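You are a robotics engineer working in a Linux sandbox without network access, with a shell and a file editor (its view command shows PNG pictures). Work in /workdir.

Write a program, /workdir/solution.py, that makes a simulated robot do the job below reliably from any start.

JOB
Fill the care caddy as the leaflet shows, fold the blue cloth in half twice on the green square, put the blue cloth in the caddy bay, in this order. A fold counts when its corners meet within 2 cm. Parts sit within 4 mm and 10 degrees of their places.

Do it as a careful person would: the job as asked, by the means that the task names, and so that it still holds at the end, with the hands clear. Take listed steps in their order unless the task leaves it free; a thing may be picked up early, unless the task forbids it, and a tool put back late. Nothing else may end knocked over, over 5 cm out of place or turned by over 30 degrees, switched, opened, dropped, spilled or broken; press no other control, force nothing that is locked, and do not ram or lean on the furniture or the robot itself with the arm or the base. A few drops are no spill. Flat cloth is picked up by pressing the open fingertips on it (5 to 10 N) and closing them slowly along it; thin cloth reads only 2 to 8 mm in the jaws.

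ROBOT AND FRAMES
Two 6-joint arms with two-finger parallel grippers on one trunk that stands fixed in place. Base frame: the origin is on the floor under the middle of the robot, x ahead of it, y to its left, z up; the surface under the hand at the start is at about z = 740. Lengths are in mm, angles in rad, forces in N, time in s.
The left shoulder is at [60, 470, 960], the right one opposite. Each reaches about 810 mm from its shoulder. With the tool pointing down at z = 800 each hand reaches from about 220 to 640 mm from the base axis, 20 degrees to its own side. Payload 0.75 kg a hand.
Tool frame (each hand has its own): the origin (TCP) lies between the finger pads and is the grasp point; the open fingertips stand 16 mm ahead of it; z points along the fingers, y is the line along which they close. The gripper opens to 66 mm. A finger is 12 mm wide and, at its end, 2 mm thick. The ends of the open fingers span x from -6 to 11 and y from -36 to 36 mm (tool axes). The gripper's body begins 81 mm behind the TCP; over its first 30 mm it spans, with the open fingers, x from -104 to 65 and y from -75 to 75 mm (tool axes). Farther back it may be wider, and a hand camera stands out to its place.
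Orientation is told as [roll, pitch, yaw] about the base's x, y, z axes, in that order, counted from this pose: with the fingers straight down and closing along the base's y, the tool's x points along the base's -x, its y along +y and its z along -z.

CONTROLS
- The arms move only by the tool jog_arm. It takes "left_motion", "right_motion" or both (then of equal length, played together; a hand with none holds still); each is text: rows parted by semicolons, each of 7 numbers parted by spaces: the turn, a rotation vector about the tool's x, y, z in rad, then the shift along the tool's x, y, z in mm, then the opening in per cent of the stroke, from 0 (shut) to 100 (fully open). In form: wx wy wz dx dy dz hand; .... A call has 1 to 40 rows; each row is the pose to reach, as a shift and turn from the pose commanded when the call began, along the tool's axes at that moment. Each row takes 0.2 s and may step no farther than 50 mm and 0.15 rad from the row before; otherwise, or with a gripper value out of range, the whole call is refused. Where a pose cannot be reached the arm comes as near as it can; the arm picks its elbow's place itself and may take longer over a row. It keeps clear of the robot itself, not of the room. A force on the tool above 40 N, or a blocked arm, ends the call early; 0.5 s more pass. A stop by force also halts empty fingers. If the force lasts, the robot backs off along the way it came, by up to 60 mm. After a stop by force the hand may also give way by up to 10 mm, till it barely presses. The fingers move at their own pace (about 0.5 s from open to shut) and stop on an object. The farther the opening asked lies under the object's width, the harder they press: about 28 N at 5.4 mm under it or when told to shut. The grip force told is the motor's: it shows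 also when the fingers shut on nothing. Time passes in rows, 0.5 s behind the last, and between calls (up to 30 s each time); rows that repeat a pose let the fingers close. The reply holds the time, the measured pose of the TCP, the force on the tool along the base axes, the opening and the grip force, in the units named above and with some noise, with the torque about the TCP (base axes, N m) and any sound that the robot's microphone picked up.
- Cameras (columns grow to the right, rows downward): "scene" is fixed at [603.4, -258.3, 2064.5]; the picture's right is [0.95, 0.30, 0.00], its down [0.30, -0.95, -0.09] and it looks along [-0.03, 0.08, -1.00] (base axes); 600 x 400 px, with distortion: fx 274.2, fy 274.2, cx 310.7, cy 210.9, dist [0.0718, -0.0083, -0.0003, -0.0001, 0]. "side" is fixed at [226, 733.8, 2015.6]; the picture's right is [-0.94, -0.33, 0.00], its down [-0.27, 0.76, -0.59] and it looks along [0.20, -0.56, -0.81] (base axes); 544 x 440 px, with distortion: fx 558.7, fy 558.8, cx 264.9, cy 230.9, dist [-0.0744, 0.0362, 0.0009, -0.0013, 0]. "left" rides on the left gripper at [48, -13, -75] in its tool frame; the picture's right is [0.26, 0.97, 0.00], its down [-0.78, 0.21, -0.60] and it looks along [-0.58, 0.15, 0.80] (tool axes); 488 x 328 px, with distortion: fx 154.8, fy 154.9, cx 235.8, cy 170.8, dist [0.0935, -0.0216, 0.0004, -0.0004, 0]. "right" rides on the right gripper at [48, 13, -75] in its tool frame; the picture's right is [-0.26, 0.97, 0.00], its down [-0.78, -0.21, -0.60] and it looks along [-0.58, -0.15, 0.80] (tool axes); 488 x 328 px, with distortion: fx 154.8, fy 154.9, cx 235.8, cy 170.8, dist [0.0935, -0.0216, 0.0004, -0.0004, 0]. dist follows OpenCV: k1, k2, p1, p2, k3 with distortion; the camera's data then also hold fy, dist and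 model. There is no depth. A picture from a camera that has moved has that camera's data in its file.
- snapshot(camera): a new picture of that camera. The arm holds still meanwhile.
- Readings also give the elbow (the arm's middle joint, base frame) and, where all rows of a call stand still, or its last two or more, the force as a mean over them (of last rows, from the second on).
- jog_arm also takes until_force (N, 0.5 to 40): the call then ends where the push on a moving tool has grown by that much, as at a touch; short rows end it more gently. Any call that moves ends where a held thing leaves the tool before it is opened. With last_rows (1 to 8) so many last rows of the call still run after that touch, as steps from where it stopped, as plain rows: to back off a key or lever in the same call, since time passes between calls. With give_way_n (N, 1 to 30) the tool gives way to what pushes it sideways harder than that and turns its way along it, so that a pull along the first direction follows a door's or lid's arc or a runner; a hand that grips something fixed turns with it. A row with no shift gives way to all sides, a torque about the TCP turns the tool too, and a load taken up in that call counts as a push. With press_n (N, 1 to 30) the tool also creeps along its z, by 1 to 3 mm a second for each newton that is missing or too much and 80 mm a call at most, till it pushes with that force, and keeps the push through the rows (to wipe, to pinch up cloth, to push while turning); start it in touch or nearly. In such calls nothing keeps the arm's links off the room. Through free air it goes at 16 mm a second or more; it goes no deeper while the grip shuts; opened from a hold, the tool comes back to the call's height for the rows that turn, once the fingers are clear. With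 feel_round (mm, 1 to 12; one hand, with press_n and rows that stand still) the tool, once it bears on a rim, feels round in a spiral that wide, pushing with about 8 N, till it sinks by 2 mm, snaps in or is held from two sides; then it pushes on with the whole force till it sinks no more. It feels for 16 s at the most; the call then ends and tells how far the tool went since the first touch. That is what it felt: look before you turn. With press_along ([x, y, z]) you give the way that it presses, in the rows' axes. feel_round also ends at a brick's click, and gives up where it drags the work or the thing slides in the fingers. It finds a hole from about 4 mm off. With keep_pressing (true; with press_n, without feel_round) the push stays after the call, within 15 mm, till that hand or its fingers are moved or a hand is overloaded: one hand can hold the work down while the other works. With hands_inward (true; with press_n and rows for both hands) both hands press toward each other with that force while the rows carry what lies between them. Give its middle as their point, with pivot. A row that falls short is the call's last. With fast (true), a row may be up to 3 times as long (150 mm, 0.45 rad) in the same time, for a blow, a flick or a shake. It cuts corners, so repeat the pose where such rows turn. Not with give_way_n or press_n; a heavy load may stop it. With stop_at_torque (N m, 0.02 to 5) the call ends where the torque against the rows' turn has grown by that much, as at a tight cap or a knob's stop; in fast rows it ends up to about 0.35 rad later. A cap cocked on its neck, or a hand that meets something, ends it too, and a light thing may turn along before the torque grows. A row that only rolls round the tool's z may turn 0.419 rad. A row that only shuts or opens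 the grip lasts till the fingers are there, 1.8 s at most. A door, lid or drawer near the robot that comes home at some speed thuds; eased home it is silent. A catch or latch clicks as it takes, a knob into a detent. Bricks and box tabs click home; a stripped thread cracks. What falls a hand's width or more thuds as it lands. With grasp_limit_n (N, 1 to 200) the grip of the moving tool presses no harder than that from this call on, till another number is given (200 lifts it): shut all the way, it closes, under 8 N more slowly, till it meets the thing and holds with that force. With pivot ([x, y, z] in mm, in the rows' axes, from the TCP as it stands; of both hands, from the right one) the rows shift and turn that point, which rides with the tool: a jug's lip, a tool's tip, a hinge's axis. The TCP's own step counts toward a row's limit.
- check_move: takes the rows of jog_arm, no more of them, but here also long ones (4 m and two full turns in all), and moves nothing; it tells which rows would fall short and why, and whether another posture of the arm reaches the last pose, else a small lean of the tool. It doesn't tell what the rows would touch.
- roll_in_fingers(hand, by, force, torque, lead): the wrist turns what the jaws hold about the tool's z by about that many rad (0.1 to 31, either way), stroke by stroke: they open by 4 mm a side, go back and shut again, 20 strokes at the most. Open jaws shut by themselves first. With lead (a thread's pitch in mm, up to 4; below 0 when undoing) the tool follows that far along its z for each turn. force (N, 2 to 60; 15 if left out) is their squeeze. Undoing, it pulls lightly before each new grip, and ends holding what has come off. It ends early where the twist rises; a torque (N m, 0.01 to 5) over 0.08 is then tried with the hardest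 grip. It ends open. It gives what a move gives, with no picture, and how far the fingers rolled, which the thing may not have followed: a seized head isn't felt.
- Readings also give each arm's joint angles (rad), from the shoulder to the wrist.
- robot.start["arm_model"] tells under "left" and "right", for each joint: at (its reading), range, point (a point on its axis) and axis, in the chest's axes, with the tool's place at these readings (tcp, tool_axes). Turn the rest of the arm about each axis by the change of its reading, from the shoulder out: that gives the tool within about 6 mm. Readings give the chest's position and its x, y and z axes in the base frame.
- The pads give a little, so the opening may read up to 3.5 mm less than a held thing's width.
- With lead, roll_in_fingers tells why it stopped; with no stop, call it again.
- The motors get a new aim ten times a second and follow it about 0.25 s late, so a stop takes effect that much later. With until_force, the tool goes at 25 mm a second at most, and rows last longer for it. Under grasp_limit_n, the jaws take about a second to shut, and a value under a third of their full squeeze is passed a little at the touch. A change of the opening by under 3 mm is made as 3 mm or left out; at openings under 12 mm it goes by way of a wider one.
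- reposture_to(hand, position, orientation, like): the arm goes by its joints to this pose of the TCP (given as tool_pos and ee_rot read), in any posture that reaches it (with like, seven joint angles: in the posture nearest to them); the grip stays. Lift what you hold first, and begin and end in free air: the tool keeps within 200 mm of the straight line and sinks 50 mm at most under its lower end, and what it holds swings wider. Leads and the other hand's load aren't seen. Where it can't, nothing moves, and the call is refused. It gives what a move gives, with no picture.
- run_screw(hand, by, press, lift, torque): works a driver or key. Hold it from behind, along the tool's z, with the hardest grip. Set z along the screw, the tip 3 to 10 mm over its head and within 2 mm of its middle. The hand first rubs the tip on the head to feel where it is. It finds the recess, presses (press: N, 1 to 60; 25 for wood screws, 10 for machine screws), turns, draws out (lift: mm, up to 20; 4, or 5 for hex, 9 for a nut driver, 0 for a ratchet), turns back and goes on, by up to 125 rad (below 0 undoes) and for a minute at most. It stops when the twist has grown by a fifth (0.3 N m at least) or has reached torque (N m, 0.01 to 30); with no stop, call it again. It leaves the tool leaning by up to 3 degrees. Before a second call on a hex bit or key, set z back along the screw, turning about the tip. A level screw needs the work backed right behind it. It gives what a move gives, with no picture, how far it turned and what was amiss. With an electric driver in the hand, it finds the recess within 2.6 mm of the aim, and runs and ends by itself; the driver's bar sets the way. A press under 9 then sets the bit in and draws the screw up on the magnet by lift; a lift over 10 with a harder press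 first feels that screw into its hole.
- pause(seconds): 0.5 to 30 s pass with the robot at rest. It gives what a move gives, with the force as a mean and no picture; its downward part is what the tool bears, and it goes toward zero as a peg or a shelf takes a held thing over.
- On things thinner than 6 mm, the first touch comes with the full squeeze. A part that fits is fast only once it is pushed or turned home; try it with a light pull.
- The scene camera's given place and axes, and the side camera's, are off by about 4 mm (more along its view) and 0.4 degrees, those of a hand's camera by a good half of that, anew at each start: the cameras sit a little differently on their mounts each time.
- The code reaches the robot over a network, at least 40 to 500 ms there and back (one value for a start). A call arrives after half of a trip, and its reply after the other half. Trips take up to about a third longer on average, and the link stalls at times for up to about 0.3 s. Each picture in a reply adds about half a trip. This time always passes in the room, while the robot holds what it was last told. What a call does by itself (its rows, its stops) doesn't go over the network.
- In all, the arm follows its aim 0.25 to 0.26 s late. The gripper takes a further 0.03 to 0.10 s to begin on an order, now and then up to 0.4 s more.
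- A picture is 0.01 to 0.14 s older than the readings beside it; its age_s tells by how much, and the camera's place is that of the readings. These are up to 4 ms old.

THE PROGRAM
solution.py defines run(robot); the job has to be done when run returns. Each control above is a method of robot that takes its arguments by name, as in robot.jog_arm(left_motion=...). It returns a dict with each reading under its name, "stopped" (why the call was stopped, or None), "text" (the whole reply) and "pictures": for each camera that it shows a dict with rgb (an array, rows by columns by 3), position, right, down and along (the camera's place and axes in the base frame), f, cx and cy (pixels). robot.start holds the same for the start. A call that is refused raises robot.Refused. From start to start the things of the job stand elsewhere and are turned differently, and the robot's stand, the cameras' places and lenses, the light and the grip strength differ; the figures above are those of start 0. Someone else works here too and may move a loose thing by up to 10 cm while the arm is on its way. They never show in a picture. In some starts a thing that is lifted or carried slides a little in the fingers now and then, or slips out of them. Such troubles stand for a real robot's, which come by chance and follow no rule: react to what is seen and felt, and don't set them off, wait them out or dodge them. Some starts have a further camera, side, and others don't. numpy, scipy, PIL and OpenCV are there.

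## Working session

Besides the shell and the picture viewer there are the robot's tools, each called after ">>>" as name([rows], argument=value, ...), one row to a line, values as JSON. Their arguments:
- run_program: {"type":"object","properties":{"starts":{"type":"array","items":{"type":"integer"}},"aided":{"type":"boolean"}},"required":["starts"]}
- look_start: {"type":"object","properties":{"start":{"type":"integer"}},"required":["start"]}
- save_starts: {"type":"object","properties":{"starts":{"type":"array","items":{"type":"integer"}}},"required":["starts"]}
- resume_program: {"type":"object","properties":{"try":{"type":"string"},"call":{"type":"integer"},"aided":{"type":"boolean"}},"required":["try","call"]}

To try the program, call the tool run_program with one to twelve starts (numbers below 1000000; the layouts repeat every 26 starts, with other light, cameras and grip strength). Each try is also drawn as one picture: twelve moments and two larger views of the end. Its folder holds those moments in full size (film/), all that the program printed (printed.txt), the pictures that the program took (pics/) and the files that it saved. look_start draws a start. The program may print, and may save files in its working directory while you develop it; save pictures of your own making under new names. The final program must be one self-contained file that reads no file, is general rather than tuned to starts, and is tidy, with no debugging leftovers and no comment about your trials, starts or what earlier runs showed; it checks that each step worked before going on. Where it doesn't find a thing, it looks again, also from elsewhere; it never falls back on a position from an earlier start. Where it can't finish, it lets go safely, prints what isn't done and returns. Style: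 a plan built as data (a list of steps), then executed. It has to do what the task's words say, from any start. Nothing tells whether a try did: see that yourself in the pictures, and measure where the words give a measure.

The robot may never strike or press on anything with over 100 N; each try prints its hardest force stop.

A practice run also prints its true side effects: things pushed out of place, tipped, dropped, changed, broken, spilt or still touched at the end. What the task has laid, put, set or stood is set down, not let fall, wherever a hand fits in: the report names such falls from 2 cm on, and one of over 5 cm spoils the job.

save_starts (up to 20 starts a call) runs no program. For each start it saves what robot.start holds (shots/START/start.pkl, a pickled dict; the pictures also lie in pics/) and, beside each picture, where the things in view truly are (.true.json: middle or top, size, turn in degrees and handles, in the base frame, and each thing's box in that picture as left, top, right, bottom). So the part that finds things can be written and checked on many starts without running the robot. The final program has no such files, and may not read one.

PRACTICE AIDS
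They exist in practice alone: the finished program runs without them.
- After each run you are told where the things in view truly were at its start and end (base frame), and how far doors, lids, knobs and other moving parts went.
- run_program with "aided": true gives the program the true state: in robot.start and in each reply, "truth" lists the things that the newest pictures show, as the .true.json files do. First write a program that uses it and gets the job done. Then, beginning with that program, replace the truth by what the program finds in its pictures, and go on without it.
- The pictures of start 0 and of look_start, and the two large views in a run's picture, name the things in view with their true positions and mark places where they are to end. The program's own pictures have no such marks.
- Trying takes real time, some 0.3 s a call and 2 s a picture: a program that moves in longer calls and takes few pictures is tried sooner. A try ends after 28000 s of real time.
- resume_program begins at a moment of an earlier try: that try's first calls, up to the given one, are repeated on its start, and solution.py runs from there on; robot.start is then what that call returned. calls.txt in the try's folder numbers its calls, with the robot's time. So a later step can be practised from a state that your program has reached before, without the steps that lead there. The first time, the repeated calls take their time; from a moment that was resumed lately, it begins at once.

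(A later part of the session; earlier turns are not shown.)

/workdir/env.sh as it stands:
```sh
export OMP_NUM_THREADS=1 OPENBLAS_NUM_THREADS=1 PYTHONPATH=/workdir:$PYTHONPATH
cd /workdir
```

```bash
cd /workdir && ls src exp && cat src/75_cloth_moves.py src/80_folding.py src/90_plan.py
```

```text
exp:
all.py
b1.py
b2.py
b3.py
b4.py
b5.py
bag1.py
c1.py
c2.py
c3.py
c4.py
c5.py
c6.py
cloth1.py
cloth10.py
cloth11.py
cloth12.py
cloth13.py
cloth14.py
cloth15.py
cloth16.py
cloth17.py
cloth2.py
cloth3.py
cloth4.py
cloth5.py
cloth6.py
cloth7.py
cloth8.py
cloth9.py
fast1.py
feel.py
fill1.py
fold1.py
fold2.py
fold3.py
fold4.py
fold5.py
fold6.py
fold7.py
fold8.py
fold9.py
hand1.py
hand2.py
hand3.py
hand4.py
hang1.py
hang2.py
m1.py
model.py
r1.py
r2.py
survey1.py
t1.py
t2.py
two1.py

src:
00_head.py
10_geometry.py
20_arm.py
25_gripper.py
30_picture.py
40_calibration.py
50_parts.py
55_bench.py
60_handling.py
65_filling.py
70_cloth_sight.py
75_cloth_moves.py
80_folding.py
90_plan.py
# ---------------------------------------------------------------- taking hold of the cloth
# A stance is x, y, z of the fingertips, the bearing of the line on which they close, and by how much
# the tool's back leans towards that bearing (degrees).

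TIP = np.array([2.0, 0.0, FINGERTIP])
PINCH_FORCE, SLIDE_FORCE = 7, 5
ONE_LAYER, TWO_LAYERS = 0.8, 2.15                  # the least openings that pinched cloth shows


def stance_pose(stance, flipped):
    x, y, z, closing, lean = stance
    axes = turn(level(closing + 90) * np.radians(lean)) @ tool_pose((0, 0, 0), closing + 90, 0, 180 * flipped)[:3, :3]
    return pose([x, y, z] - axes @ TIP, axes)


def way_through(stances, flipped):
    """The tool's poses, from 0 to 1, on straight lines from stance to stance."""
    stances = np.array(stances)
    marks = np.cumsum([0] + [max(norm(step[:3]), 1.5 * norm(step[3:]), 1) for step in np.diff(stances, axis=0)])
    return lambda share: stance_pose([np.interp(share * marks[-1], marks, column) for column in stances.T], flipped)


def better_flip(arm, stances):
    """Which way round the hand goes through these stances with more room in its joints."""
    def room(flipped):
        tools = list(map(way_through(stances, flipped), np.linspace(0, 1, 41)))
        joints = np.array([arm.joints_for(tool) for tool in tools])
        return min(*map(arm.slack, tools), 30) - np.abs(joints[:, 5]).max() - 1000 * (np.abs(np.diff(joints, axis=0)).max() > 1.2)
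    return max((False, True), key=room)


def downward(tool):
    return list(-tool[2, :3].round(4))


def hover(bench, arm, tool, opening, height=50.0):
    """Bring the hand over a pose, high enough on its way to clear the cloth."""
    bench.use(arm)
    arm.opening = opening
    travel(arm, shifted(tool, height * UP), bench.blocks() + [Block(bench.square, (SQUARE_HALF, SQUARE_HALF, 36))])


def bear_down(arm, tool, force, **options):
    """From just above, set the open fingertips on the cloth and press."""
    arm.line(tool, 90)
    arm.settle(tool, TIP, (2.5, 0.45), 3)
    arm.set_opening(arm.opening, max(8, round((apply(tool, TIP)[2] - TABLE) / 2)), press_n=force, **options)


def release(arm):
    arm.set_opening(30)
    arm.line(shifted(arm.tool, -60 * arm.tool[:3, 2]), 80)


@dataclass
class Stroke:
    """How a corner is pinched and carried; its stances are told in the frame of the place that it goes to."""
    closing: float                # the direction from the outer finger to the inner one
    fingers: tuple                # how far inside the corner they are set down
    tilt: float                   # lowers the outer finger, so that it meets the table
    stances: list
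    looks: tuple = ()             # the stances at which that place is sighted anew
    speed: float = 110.0
    aside: float = 0.0            # how far beside the corner's diagonal it is pinched, so that it always curls the same way
    thickness: float = ONE_LAYER  # the least opening that shows a catch

    def placed(self, corner, frame):
        """Its stances in the base frame, beginning with the one in which the corner is pinched."""
        inward = frame[:3, :3] @ level(self.closing)
        stances = [np.r_[on_table(corner + self.fingers[1] * inward, 3), bearing(inward), -self.tilt]]
        for *point, closing, lean in self.stances:
            closing = wound_near(bearing(frame[:3, :3] @ level(closing)), stances[-1][3])
            stances.append(np.r_[apply(frame, point), closing, lean])
        return stances

    def pinch_pose(self, corner, closing, flipped):
        middle = on_table(corner + np.mean(self.fingers) * level(closing), 8 + self.tilt)
        return stance_pose(np.r_[middle, closing, -self.tilt], flipped)


def carry_corner(bench, stroke, corner, frame, track=None, sight=None):
    """Pinch a corner and carry it through a stroke. False if the pinch caught nothing.

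    The inner finger pins the cloth while the outer one sweeps the corner up against it. sight(picture) tells the
    corner's place from close by, and track(picture) the frame of the place it goes to, which slides a little.
    """
    arm, stances = bench.right, stroke.placed(corner, frame)
    flipped, closing, opening = better_flip(arm, stances), stances[0][3], stroke.fingers[1] - stroke.fingers[0]
    beside = stroke.aside * frame[:3, :3] @ level(stroke.closing + 90)
    hover(bench, arm, stroke.pinch_pose(corner + beside, closing, flipped), opening)
    if sight:
        corner = sight(arm.look())
    if corner is None:
        return False
    bear_down(arm, stroke.pinch_pose(corner + beside, closing, flipped), PINCH_FORCE)
    shares, pressed = np.arange(1, 11) / 10, arm.command
    arm.jog([arm.backward(shifted(pressed, level(closing) * 0.575 * opening * min(share + 0.1, 1))) for share in shares],
            opening * (1 - shares), press_n=PINCH_FORCE)
    caught = arm.width > stroke.thickness
    print("   pinch width", arm.width)
    leg, stops = [np.r_[apply(arm.tool, TIP), stances[0][3:]]], [0, *stroke.looks, len(stroke.stances)]
    for first, last in zip(stops, stops[1:]) if caught else ():
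        if first:
            stances = stroke.placed(corner, track(arm.look()))
        leg = [leg[-1], *stances[min(first + 1, last):last + 1]]
        way = way_through(leg, flipped)
        if first < last and not arm.free_move(lambda share: arm.joints_for(way(share)), stroke.speed):
            break
        if last == len(stroke.stances):
            arm.settle(way(1), TIP, (2, 3), 2)
    release(arm)
    return caught


def slide_poses(arm, start, end, twist, height, blocks):
    """The most upright poses in which two level fingertips press at start and, turned by twist, at end."""
    for lean, swing in itertools.product(range(0, 55, 3), (0, -20, 20, -40, 40, -65, 65, -90, 90)):
        heading = arm.heading_to((start + end) / 2) + swing
        tools = [tool_pose(on_table(point, height), heading + share * twist, lean) @ pose(-TIP)
                 for point, share in ((start, -0.5), (end, 0.5))]
        if all(arm.slack(shifted(tool, -10 * UP)) > 3 and clearance(apply(tool, hand_points(60)), blocks) > 8 for tool in tools):
            return lean, tools
    return None


def slide(bench, arm, first, last):
    """Press the open fingertips on the cloth at one pose and push it along to another."""
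    hover(bench, arm, first, 60)
    bear_down(arm, first, SLIDE_FORCE, press_along=downward(first))
    arm.line(at_height(last, arm.tool[2, 3]), 60, press_n=SLIDE_FORCE, press_along=downward(last))
    arm.lift(arm.tool[2, 3] + 50, 100)


def slide_upright(bench, start, end, closing, twist):
    stances = [np.r_[on_table(start, 9), closing, 0], np.r_[on_table(end, 9), closing + twist, 0]]
    flipped = better_flip(bench.right, stances)
    slide(bench, bench.right, *(stance_pose(stance, flipped) for stance in stances))


# ---------------------------------------------------------------- folding the cloth and stowing it

# The left far corner is drawn across the cloth, which turns the right one over too; then it is lifted
# again to let the flap fall smooth, and laid on the left near corner.
FIRST_FOLD = Stroke(135, (-10, 34), 2, [(137, 145, 50, 155, 0), (-14, 136, 60, 165, 0), (-4, 80, 90, 190, 0),
                                        (-4, 20, 24, 220, 0), (112, 88, 152, 210, 0), (25, 58, 118, 215, 0),
                                        (8, 32, 48, 222, 8), (14, 20, 14, 225, 25)], (5, 6, 7, 8), 151, aside=7)
SECOND_FOLD = Stroke(135, (-16, 44), 4, [(210, 60, 90, 145, 0), (130, 110, 100, 165, 0), (50, 100, 80, 195, 0),
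                                         (35, 50, 60, 215, 0), (22, 22, 22, 225, 15)], (4, 5))
AIMS = np.array([(5, 5), (2, 1)])  # where the upper corners should lie on the lower ones; the second fold draws them out a little
CLOSE_ENOUGH = 17.5               # the gap up to which they are left as they are
MEETING = 20.0                    # the gap up to which a fold counts


def overview(bench, arm, *targets, height=TRAVEL + 75):
    return [picture for target in targets
            for picture in bench.view(arm, on_table(target), 5, height=height, sight=(0.2, 0, -1), gazes=(8,))]


def peek(bench, frame):
    """A close picture of a corner, taken from outside along its diagonal."""
    inward = unit(frame[:3, 0] + frame[:3, 1])
    for distance in (70, 55, 40, 25, 10):
        tool = tool_pose(on_table(frame[:3, 3] - distance * inward, 28 + FINGERTIP), bearing(inward), 0, 10)
        if clearance(apply(tool, HAND_POINTS), ROBOT_BLOCKS) > -10:
            break
    with contextlib.suppress(Trouble):
        hover(bench, bench.right, tool, STROKE, 0)
    return bench.right.look()


def folding_place(bench):
    """The place on the green square where the right arm reaches all corners of the open cloth."""
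    x, y = bench.square[:2, 3]
    x = max(x - 142, 475)
    return on_table([x, min(y + 130, bench.right.shoulder[1] - 3 * (x - 475))])


def see_open_cloth(bench):
    """Find the open cloth, looking first where it was last; tells how well its least clear corner shows."""
    def look_at(spot):
        return open_cloth(overview(bench, bench.right, *on_table(spot) + [(-60, 0, 0), (10, 0, 0)], height=TRAVEL + 150), grid)

    x, y = bench.square[:2, 3]
    grid = table_grid((x - 420, x + 340), (y - 340, y + 680), 4.0, TABLE)
    spots = [(x - 50, y + 350), folding_place(bench), (x, y - 120), (x + 90, y + 100)]
    for spot in [bench.cloth.middle, *spots] if bench.cloth else spots:
        cloth, share = look_at(spot)
        if cloth and norm(cloth.middle - on_table(spot)) > 50:
            cloth, share = look_at(cloth.middle)
        if cloth:
            bench.cloth = cloth
            NOTE(bench, "open %.2f" % share)
            return share
    raise Trouble("the open cloth is not to be seen")


def spread_on_square(bench, goal):
    """Slide the open cloth to this place on the green square."""
    for _ in range(6):
        see_open_cloth(bench)
        middle, yaw = bench.cloth.middle, bearing(np.sum(bench.cloth.upper - bench.cloth.lower, 0))
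        way = goal - middle
        in_reach = norm((bench.cloth.upper[LEFT] - bench.right.shoulder)[:2]) < 592
        if abs(way[0]) < 12 and abs(way[1]) < 25 and abs(yaw) < 6 and in_reach:
            return
        lead = yaw + 90 * round((bearing(way if norm(way) > 12 else level(-90)) - yaw) / 90)
        slide_upright(bench, middle + 100 * level(lead), goal + 100 * level(lead - yaw), lead + 90, -yaw)
        bench.cloth = Cloth(bench.cloth.lower + way, bench.cloth.upper + way)
    raise Trouble("the cloth does not slide to its place on the green square")


def carry_on(bench, stroke, side, sight=None):
    """Carry an upper corner onto its lower one, following that as it slides, but not where it is drawn along."""
    cloth, sightings = bench.cloth, []

    def track(picture):
        frame = cloth.frame(side)
        tip = outermost(picture, frame)
        if tip is not None:
            cloth.lower[1 - side] += 0.7 * frame[:3, 1] * ((tip - frame[:3, 3]) @ frame[:3, 1])
            cloth.lower[side] = tip
            sightings.append(tip)
            cloth.doubts = np.roll([3.0, 7.0], side)
        NOTE(bench, "track %d" % (tip is not None), side, frame)
        drawn = max((sightings[0] - sightings[-1]) @ frame[:3, 0] - 2, 0) if sightings else 0
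        return cloth.frame(side) @ pose([min(1.2 * drawn, 18), -min(0.5 * drawn, 7), 0])

    cloth.doubts = (9.0, 9.0)
    return carry_corner(bench, stroke, cloth.upper[side], cloth.frame(side), track, sight)


def see_strip(bench, handled=None):
    """Find the four corners of the cloth that is folded once."""
    cloth, choices = bench.cloth, {}
    middle = apply(cloth.frame(RIGHT), [CLOTH / 4, CLOTH / 2, 0])
    depths, centre = crease_of(cloth_points(overview(bench, bench.right, middle), middle, 220, 8), cloth.frame(RIGHT))
    for side in (LEFT, RIGHT):
        picture = peek(bench, cloth.frame(side))
        choices[side] = corner_choices(picture, cloth.frame(side), 12 if side == handled else 30)
    bench.cloth = folded_strip(cloth, (choices[LEFT], choices[RIGHT]), depths, centre)
    bench.cloth.tip = outermost(picture, bench.cloth.frame(RIGHT))
    NOTE(bench, "strip", depths)


def misfit(cloth, side):
    """How far an upper corner is from where it should lie, towards the crease and towards the other side."""
    return cloth.gap(side) - AIMS[side]


def correction(cloth, side):
    """The stroke that takes an upper corner beyond its place, as it springs back, and then onto it."""
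    miss = misfit(cloth, side)
    end = AIMS[side] + 19 + np.clip(0.35 * miss, -7, 4 * (side == RIGHT))
    beyond = end - np.clip(0.7 * miss, 0, 12) * (miss[0] > 0)
    height = 55 if miss[0] > 14 else 22
    stances = [(*(end + 0.7 * miss + 4), height, 45, 0), (*beyond, 0.5 * height + 7, 45, -12), (*end, 14, 45, -25)]
    return Stroke(45, (-10, 34), 2 if min(cloth.gap(side)) < -15 else 0.7, stances, (1, 2, 3) if miss[0] > 0 else ())


def even_up(bench):
    """Move the upper corners until they lie on the lower ones; tells whether they then meet."""
    for _ in range(4):
        keep_on_square(bench)
        left, right = map(bench.cloth.gap, (LEFT, RIGHT))
        misses = norm(left), norm(right) - 2.5 * (min(right) > 0)
        side = int(np.argmax(misses))
        if misses[side] < CLOSE_ENOUGH:
            break
        print("  R fix", "AB"[side], np.round(correction(bench.cloth, side).stances[1][:3]))
        carry_on(bench, correction(bench.cloth, side), side)
        bench.cloth.skew += 3.5 if side == LEFT else -4.5
        see_strip(bench, side)
    return max(norm(bench.cloth.gap(LEFT)), norm(bench.cloth.gap(RIGHT))) < MEETING


def keep_on_square(bench):
    """Slide the strip back if it has come too near to the square's near or left edge."""
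    cloth = bench.cloth
    corners = np.vstack([cloth.lower, cloth.upper]) - bench.square[:3, 3]
    over = np.array([-SQUARE_HALF - corners[:, 0].min(), corners[:, 1].max() - SQUARE_HALF, 0])
    if over[:2].max() > 0:
        start, shift = apply(cloth.frame(RIGHT), [80, CLOTH / 2, 0]), np.maximum(over + 25, 0) * [1, -1, 0]
        slide_upright(bench, start, start + shift, bearing(cloth.frame(RIGHT)[:3, 1]), 0)
        cloth.lower, cloth.doubts = cloth.lower + shift, (8.0, 8.0)
        print("  R slid", shift)
        see_strip(bench)


def fold_once(bench):
    """Fold the far half of the cloth onto the near half."""
    def far_corner(picture):
        guess = pose(bench.cloth.upper[LEFT], bench.cloth.frame(LEFT)[:3, :3] * [-1, 1, 1])
        seen, share = fit_corner(guess, [picture], 70, 4)
        print("   far corner %.2f" % share, (seen - guess)[:3, 3])
        return seen[:3, 3] if share > 0.4 else outermost(picture, guess)

    for _ in range(4):
        spread_on_square(bench, folding_place(bench))
        if carry_on(bench, FIRST_FOLD, LEFT, far_corner):
            break
    else:
        raise Trouble("the fingers do not catch the cloth's corner")
    see_strip(bench)
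    CHECKPOINT(bench, "one")
    if not even_up(bench):
        print("the corners of the first fold do not meet")


def see_stack(bench, around, diagonal):
    bench.stack = Stack.of(cloth_points(overview(bench, bench.right, around), around, 220, 8), diagonal)
    print("   stack", bench.stack.frame[:2, 3], "%.0f" % bearing(bench.stack.frame[:3, 0]), bench.stack.sides, "%.2f" % bench.stack.fullness)
    NOTE(bench, "stack")


def fold_again(bench):
    """Fold the left half of the strip onto the right half."""
    def track(picture):
        tip = None if cloth.tip is None else outermost(picture, pose(cloth.tip, place[:3, :3]))
        if tip is not None:
            place[:2, 3] += (tip - cloth.tip)[:2]
            cloth.tip = tip
        NOTE(bench, "place %d" % (tip is not None), place)
        return place

    for thickness in (TWO_LAYERS, TWO_LAYERS, TWO_LAYERS, ONE_LAYER):
        cloth = bench.cloth
        ends = (cloth.lower + cloth.upper) / 2
        along = flat(ends[LEFT] - ends[RIGHT])
        place = pose(on_table(ends[RIGHT]), np.c_[along, np.cross(along, UP), UP])
        if carry_corner(bench, replace(SECOND_FOLD, thickness=thickness), ends[LEFT], place, track):
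            break
        see_strip(bench)
    see_stack(bench, apply(place, [70, 70, 0]), bearing(along) - 45)
    if not bench.stack.tidy:
        print("the second fold did not come out square")


def bay_frame(bench):
    """The middle of the bay, at the table's height; its x is the diagonal along which the cloth comes in."""
    return flat_pose(*apply(bench.caddy, BAY_CENTRE)[:2], np.radians(bearing(bench.caddy[:3, 0]) + 45))


def drag_stroke(bench):
    """The stroke that draws the stack by its folded corner over the bay's wall, as far in as the arm reaches."""
    arm, stack, bay = bench.right, bench.stack, bay_frame(bench)
    back = bearing(bay[:3, 0]) + 180

    def lean_for(point):
        leans = range(12, 41, 2)
        return next((lean for lean in leans if arm.slack(stance_pose([*apply(bay, point), back, lean], False)) > 3), None)

    end = next(reach for reach in range(55, -200, -5) if lean_for((reach, 0, 20)))
    start, closing = apply(inverse(bay), stack.folded_corner), bearing(-stack.frame[:3, 0]) - back + 180
    points = [(-250, -46, 45), (-190, -21, 53), (min(end - 45, -40), 0, 53), (end - 20, 0, 41), (end, 0, 20)]
    leans = np.maximum.accumulate([lean_for(point) or 40 for point in points])
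    lifted = (*(start + 20 * level(closing) + 45 * UP), closing, 0)
    return Stroke(closing, (-15, 47), 6, [lifted] + [(*point, 180, lean) for point, lean in zip(points, leans)], speed=90)


def stow(bench):
    """Draw the folded cloth into the bay and slide it on until none of it shows beyond the rim."""
    arm, bay = bench.right, bay_frame(bench)
    middle, diagonal = bay[:3, 3], bearing(bay[:3, 0])
    for _ in range(3):
        if carry_corner(bench, drag_stroke(bench), bench.stack.folded_corner, bay):
            break
        see_stack(bench, bench.stack.frame[:3, 3], bearing(bench.stack.frame[:3, 0]))
    CHECKPOINT(bench, "dragged")
    for _ in range(6):
        pictures = overview(bench, arm, middle, apply(bay, [-90, 0, 0]))
        stack = Stack.of(cloth_points(pictures, middle, 260, 14), diagonal)
        way, twist = middle - stack.frame[:3, 3], diagonal - bearing(stack.frame[:3, 0])
        outline = apply(inverse(bench.caddy), cloth_points(pictures, middle, 260, DECK - TABLE)) - BAY_CENTRE
        print("   stack", way, "%.0f" % twist, stack.sides, np.sort(np.abs(outline[:, :2]).max(1))[[-1, -5, -20]])
        NOTE(bench, "stack")
        if np.sum(np.abs(outline[:, :2]).max(1) > BAY_HALF) < 5 and norm(way) < 22:
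            return
        lead = min(10 + norm(way) / 2, 40)
        ways = {arm: slide_poses(arm, apply(stack.frame, [lead, 0, 0]), apply(bay, [lead, 0, 0]), twist, 30, bench.blocks())
                for arm in bench.arms}
        if not any(ways.values()):
            break
        arm = min(filter(ways.get, ways), key=lambda option: ways[option][0] + 15 * (option is not arm))
        print("   shove", arm.name, ways[arm][0], way, twist)
        slide(bench, arm, *ways[arm][1])
    raise Trouble("the cloth does not lie within the bay")


def NOTE(*args):
    pass


def CHECKPOINT(*args):
    pass


# ---------------------------------------------------------------- the plan

def uncover(bench, goal):
    """Slide the cloth off what it may hide, once nothing stands on it or in its way."""
    for _ in range(8):
        see_open_cloth(bench)
        cloth = bench.cloth
        room = [Block(flat_pose(*(cloth.middle + share * (goal - cloth.middle))[:2],
                                (1 - share) * np.radians(bearing(cloth.frame(LEFT)[:3, 0]))), (CLOTH / 2, CLOTH / 2, 200))
                for share in np.linspace(0, 1, 5)]
        hindrances = [part for part in bench.loose() if part.pose is not None and clearance(part.middle(), room) < part.radius + 12]
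        if not hindrances:
            return spread_on_square(bench, goal)
        move = next(filter(None, (move_aside(bench, part, room) for part in hindrances)), None)
        if move is None:
            break
        try:
            make_move(bench, move)
        except Trouble as trouble:
            print(f"looking again, since {trouble}")
            bench.survey(move.part)
    raise Trouble("the cloth cannot be cleared")


def bring_home(bench, name):
    """Bring one part to its place in the caddy."""
    part, retreats = bench.parts[name], [0, 120, 240]
    for _ in range(12):
        try:
            if part.pose is None:
                bench.survey(part)
                REPORT(bench)
            if part.pose is None and retreats and not part.mishaps:
                uncover(bench, folding_place(bench) - retreats.pop(0) * level(90))
                continue
            if part.pose is None:
                raise Trouble(f"the {name} is not to be seen")
            move = next_move(bench, part)
            print("  move", move.part.name, move.arm.name, "cost %.0f" % move.cost, move.goal[:3, 3], "tilt %.0f" % np.degrees(np.arccos(min(1, -move.place[2, 2]))))
            make_move(bench, move)
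            if part.home:
                return
        except Trouble as trouble:
            print(f"looking again, since {trouble}")
            part.pose = None
    raise Trouble(f"the {name} could not be brought to its place")


PLAN = [
    ("find the caddy and the green square", Bench.calibrate, ()),
    ("put the grease tub in its pocket", bring_home, ("tub",)),
    ("press the lid on the tub", bring_home, ("lid",)),
    ("put the oil bottle in its pocket", bring_home, ("bottle",)),
    ("press the cap on the bottle", bring_home, ("cap",)),
    ("put the red brush in the red ring", bring_home, ("red",)),
    ("put the yellow brush in the yellow ring", bring_home, ("yellow",)),
    ("put the purple brush in the purple ring", bring_home, ("purple",)),
    ("fold the cloth in half on the green square", fold_once, ()),
    ("fold the cloth in half again", fold_again, ()),
    ("put the cloth in the bay", stow, ()),
]


def withdraw(bench):
    """Open the hands and take them clear."""
    for arm in bench.arms:
        if arm.opening < 30:
            arm.set_opening(STROKE, 2)
        if arm is bench.busy:
            park(arm)


def run(robot):
    bench = Bench(robot)
    for index, (words, step, arguments) in enumerate(PLAN):
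        try:
            step(bench, *arguments)
        except (Trouble, robot.Refused) as trouble:
            print(f"Stopped, since {trouble}. Not done:", "; ".join(words for words, _, _ in PLAN[index:]))
            break
        print("done:", words)
        CHECKPOINT(bench, words)
    withdraw(bench)
```

```bash
cd /workdir && cat exp/c5.py exp/c6.py exp/all.py; cat /tmp/g2.py; cat /tmp/f4.py
```

```text
from dev.full import *
TAIL=[(112,88,152,210,0),(30,50,100,217,0),(12,30,45,222,8),(14,20,14,225,25)]
VARIANTS=[([(137,140,50,155,0),(-5,125,55,165,0),(-6,66,125,195,0),(-6,20,30,220,0)]+TAIL,(5,6,7,8)),
([(137,140,50,155,0),(-5,125,55,165,0),(-4,64,124,195,0),(8,34,58,218,5),(14,20,14,225,25)],(3,4,5)),
([(137,145,50,155,0),(-14,136,60,165,0),(-6,85,120,190,0),(-4,20,24,220,0)]+TAIL,(5,6,7,8))]
def main(robot):
    CHECKPOINT=lib.CHECKPOINT; b=Bench(robot); b.calibrate(); CHECKPOINT(b,'calibrated')
    v=start_number()//26%len(VARIANTS); print('  R variant',v)
    FIRST_FOLD.stances[:],FIRST_FOLD.looks=VARIANTS[v]
    lib.even_up=lambda b: True
    fold_once(b)
run=logged(main)
from dev.full import *
VARIANTS=[(7,(118,130,162,210,0)),(10,(120,125,165,210,0))]
def main(robot):
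    CHECKPOINT=lib.CHECKPOINT; b=Bench(robot); b.calibrate(); CHECKPOINT(b,'calibrated')
    v=start_number()//26%len(VARIANTS); print('  R variant',v)
    FIRST_FOLD.aside,FIRST_FOLD.stances[4]=VARIANTS[v]
    fold_once(b); CHECKPOINT(b,'tidy')
    fold_again(b); CHECKPOINT(b,'two')
    stow(b)
run=logged(main)
from dev.full import *
def main(robot):
    lib.run(robot)
run=logged(main)
from dev.full import *
import sys,re
for run in sorted(sum([glob.glob('/workdir/runs/'+p) for p in sys.argv[1:]],[])):
    run=run.split('/')[-1]
    txt=open(f'/workdir/runs/{run}/full.txt').read(); m=re.search(r'== checkpoint (\d+) one',txt)
    if not m: print(run,'none',txt[-200:]); continue
    shots,order=looks(run); n=int(m.group(1)); k=len(re.findall('r track',txt[:m.start()]))
    ck=pickle.load(open(f'/workdir/runs/{run}/ck_{n:04d}.pkl','rb')); b=ck[1][0]; off=(b.square[:3,3]-ck[2]['green square']['top'])*[1,1,0]
    sel=[s for s in shots if s[0]<=n][-4-k:-2]; C=[(np.array(s[2]['own_corners'])+off)[order] for s in sel]
    F=Cloth(C[0][:2].copy(),C[0][2:].copy()).frame(LEFT); L=lambda p:apply(inverse(F),p)
    s=re.search(r'strip true (.*?) seen .* top (\d+) (\S+) yaw (\S+)',txt); v=re.search(r'variant (\d+)',txt)
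    print(v.group(1),run[9:],'D',*[js(L(c)[0,:2]) for c in C[1:]],'| A-D',*[js((L(c)[2]-L(c)[0])[:2]) for c in C[-3:-1]],'|',s.group(1),'top',s.group(2),s.group(3))
import glob,re,sys,numpy as np
rows=[]
for d in sorted(glob.glob('/workdir/runs/1[01][0-9]_*')+glob.glob('/workdir/runs/09[5-9]_*')):
    try: t=open(d+'/full.txt').read()
    except: continue
    m=re.search(r'R stack spread (\d+)/(\d+) DCAB (\S+) top (\d+)',t)
    if not m: continue
    s=list(re.finditer(r'R strip true A (\S+) B (\S+) seen .* DC (\d+) top (\d+)',t[:m.start()]))
    if not s: continue
    n=len(re.findall('R fix',t[:m.start()])); s=s[-1]
    A,B=eval(s.group(1)),eval(s.group(2)); D,C,A2,B2=np.array(eval(m.group(3)))
    e=list(re.finditer(r'R stack spread (\d+)/(\d+)',t))[-1]
    w=re.findall(r'pinch width (\S+)',t[:m.start()])
    rows.append((np.hypot(*A),'%s fix%d A %s B %s top %s DC %s w %s | AD %s mid %s BC %s z %d,%d | %s/%s end %s/%s'%(d.split('/')[-1].replace('start',''),n,A,B,s.group(4),s.group(3),w[-1] if w else '',(A2-D)[:2],((A2+D)/2)[:2].round().astype(int),(B2-C)[:2],D[2],A2[2],m.group(1),m.group(2),e.group(1),e.group(2))))
for _,r in sorted(rows): print(r.replace(', ',','))
```

```bash
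cd /workdir && . ./env.sh && grep -v '^   [a-z]* *\(sight\|refit\)' runs/116_start953/full.txt | tail -22 | cut -c1-220; echo ======; grep -n -i 'yellow\|looking\|uncover\|open' runs/116_start160/full.txt | head -40 | cut -c1-200; cat dev/full.py
```

```text
      step gap 8.4 drag 4.2 [ 1.2 -0.2] [-0.5  0.5  4.7]
      step gap 3.5 drag 4.4 [ 0.3 -0.8] [ 1.  -0.5  4.3]
      step gap -0.2 drag 4.3 [-0.8 -0.2] [ 1.2 -0.7  4.2]
   settled True [ 0.2 -0.3 18.3]
      step gap 28.4 drag 4.3 [ 0.4 -0.4] [ 1.9 -0.6  4.3]
      step gap 24.4 drag 4.3 [-0.2 -0. ] [ 1.4 -0.8  3.8]
      step gap 18.7 drag 4.2 [-1.3  1.1] [0.1 1.2 3.8]
      step gap 13.0 drag 4.1 [-1.8  1. ] [-2.1  0.4  4.8]
      step gap 11.8 drag 4.3 [-0.7  0.3] [-4.1  2.6  8. ]
      step gap 11.6 drag 4.3 [ 0.4 -1.6] [-5.7  4.7 14.3]
   lowered [ 0.4 -1.6 -0.4] [-5.7  4.7 14.3]
   seen [-0.2  2.   0.3] 3.514343218772491
done: put the purple brush in the purple ring
== checkpoint 361 put the purple brush in the purple ring
  R open 0.76 err [[12,-1],[2,2],[1,1],[2,0]] top 7.0
  R open 0.52 err [[7,1],[0,3],[3,1],[4,-9]] top 18.0
  R open 0.44 err [[13,2],[-1,2],[2,0],[4,-4]] top 18.0
  R open 0.58 err [[6,-3],[1,2],[3,0],[4,-1]] top 19.0
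  R open 0.73 err [[11,-3],[1,2],[2,0],[3,0]] top 16.0
  R open 0.76 err [[12,-4],[2,2],[3,-1],[5,0]] top 16.0
Stopped, since the cloth does not slide to its place on the green square. Not done: fold the cloth in half on the green square; fold the cloth in half again; put the cloth in the bay
 calls 437 wall 733 cpu 40
======
166:  move yellow right cost 75 [299.7   4.8 740. ] tilt 65
167:   refit yellow 0.79
168:   refit yellow 0.74
173:   refit yellow 0.54
174:   refit yellow 0.48
175:   refit yellow 0.47
176:   refit yellow 0.57
179:   refit yellow 0.00
180:looking again, since the yellow is not where it was set down
182:looking again, since the yellow is not to be seen
184:looking again, since the yellow is not to be seen
186:looking again, since the yellow is not to be seen
188:looking again, since the yellow is not to be seen
190:looking again, since the yellow is not to be seen
192:looking again, since the yellow is not to be seen
194:looking again, since the yellow is not to be seen
196:looking again, since the yellow is not to be seen
198:looking again, since the yellow is not to be seen
200:looking again, since the yellow is not to be seen
202:looking again, since the yellow is not to be seen
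203:Stopped, since the yellow could not be brought to its place. Not done: put the yellow brush in the yellow ring; put the purple brush in the purple ring; fold the cloth in half on the green square;
"""Hooks that log the finished program's estimates against the truth (aided runs only)."""
from dev.view import *
import lib,pickle,os,glob
from dev.fold import enh,ri
from dev.filllib import errors,final,NAMES
lib.DEBUG=lambda *a:None
S=dict(order=None,shots=[])
def offset(b): return (b.square[:3,3]-b.robot.truth['green square']['top'])*[1,1,0]
def corners(b): return np.array(b.robot.truth['blue cloth']['own_corners'])+offset(b)
def true_cloth(b):
    c=corners(b)[S['order']]; return Cloth(c[:2].copy(),c[2:].copy())
def js(a): return str(ri(a)).replace(' ','')
def note(b,tag,*more):
    if 'blue cloth' not in b.robot.truth: return
    c=corners(b); k=b.cloth; t=b.robot.truth['blue cloth']
    if tag.startswith('open'):
        S['order']=[int(np.argmin(np.linalg.norm(c-q,axis=1))) for q in np.vstack([k.lower,k.upper])]
        print('  R',tag,'err',js((np.vstack([k.lower,k.upper])-c[S['order']])[:,:2]),'top',t['top_z']-TABLE)
    elif tag=='strip':
        T=true_cloth(b); print('  R strip true A',js(T.gap(0)),'B',js(T.gap(1)),'seen',js(k.gap(0)),js(k.gap(1)),'err',js((np.vstack([k.upper,k.lower])-np.vstack([T.upper,T.lower]))[:,:2]),'DC %.0f top %.0f'%(norm(T.lower[0]-T.lower[1]),t['top_z']-TABLE),js(more[0]),'yaw %.0f'%bearing(T.frame(1)[:3,0]))
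    elif tag.startswith('track'):
        T=true_cloth(b); print('  r',tag,'prior',js((more[1][:3,3]-T.lower[more[0]])[:2]),'err',js((k.lower-T.lower)[:,:2]),'gap',js(T.gap(more[0])),'top %.0f'%(t['top_z']-TABLE))
    elif tag.startswith('place'):
        T=true_cloth(b); print('  r',tag,'err',js(apply(inverse(more[0]),(T.lower[1]+T.upper[1])/2)[:2]*-1),'in hand AD',js(([T.upper[0],T.lower[0]]-apply(b.right.tool,TIP))@more[0][:3,:3]))
    elif tag=='stack':
        d=c[:,None]-c[None]; o=c[S['order']]; bay=lib.bay_frame(b)[:3,3]
        print('  R stack spread %.0f/%.0f'%(np.linalg.norm(d[...,:2],axis=2).max(),np.linalg.norm(d,axis=2).max()),'DCAB',js(o-on_table(o[[1,3]].mean(0))),'top %.0f open %s'%(t['top_z']-TABLE,t['lies_open']),'from bay',js((np.mean(t['corners'],0)+offset(b)-bay)[:2]))
lib.NOTE=note
def checkpoint(b,name):
    pickle.dump(S['order'],open('order.pkl','wb')); b.robot.checkpoint((b,S['order']),name)
lib.CHECKPOINT=checkpoint
lib.REPORT=lambda b: b.robot.truth and print('  survey',errors(b))
_look=Arm.look
def look(arm):
    p=_look(arm); t=arm.robot.truth.get('blue cloth'); S['shots'].append((len(arm.robot.log)+arm.robot.base,p,t)); return p
Arm.look=look
def start_number(): return int(os.getcwd().split('start')[-1])
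def restore(robot,run,name,which=-1):
    import re
    d=f'/workdir/runs/{run:03d}_start{start_number()}'; n=[int(m) for m in re.findall(rf'== checkpoint (\d+) .*{name}',open(d+'/full.txt').read())][which]
    b,S['order']=robot.restore(f'{d}/ck_{n:04d}.pkl'); b.robot=b.left.robot=b.right.robot=robot; return b
def logged(f):
    def run(robot):
        try: f(robot)
        finally:
            for _,p,_ in S['shots']: p.rgb=None
            pickle.dump((S['shots'],S['order']),open('looks.pkl','wb'))
    return run
def looks(run):
    shots,order=pickle.load(open(f'/workdir/runs/{run}/looks.pkl','rb'))
    for _,p,_ in shots: p.update()
    return shots,order
def results(pattern,also=()):
    for l in sorted(glob.glob('/workdir/runs/'+pattern),key=lambda r:int(r.split('_start')[1])):
        print('==',l.split('_start')[1]); print('\n'.join(t.strip()[2*t.startswith('  R'):] for t in open(l+'/full.txt') if t.startswith(('  R',*also)) or 'Error' in t or 'Refused' in t or 'Trouble' in t or t.startswith(('Stopped','looking','the '))))
```

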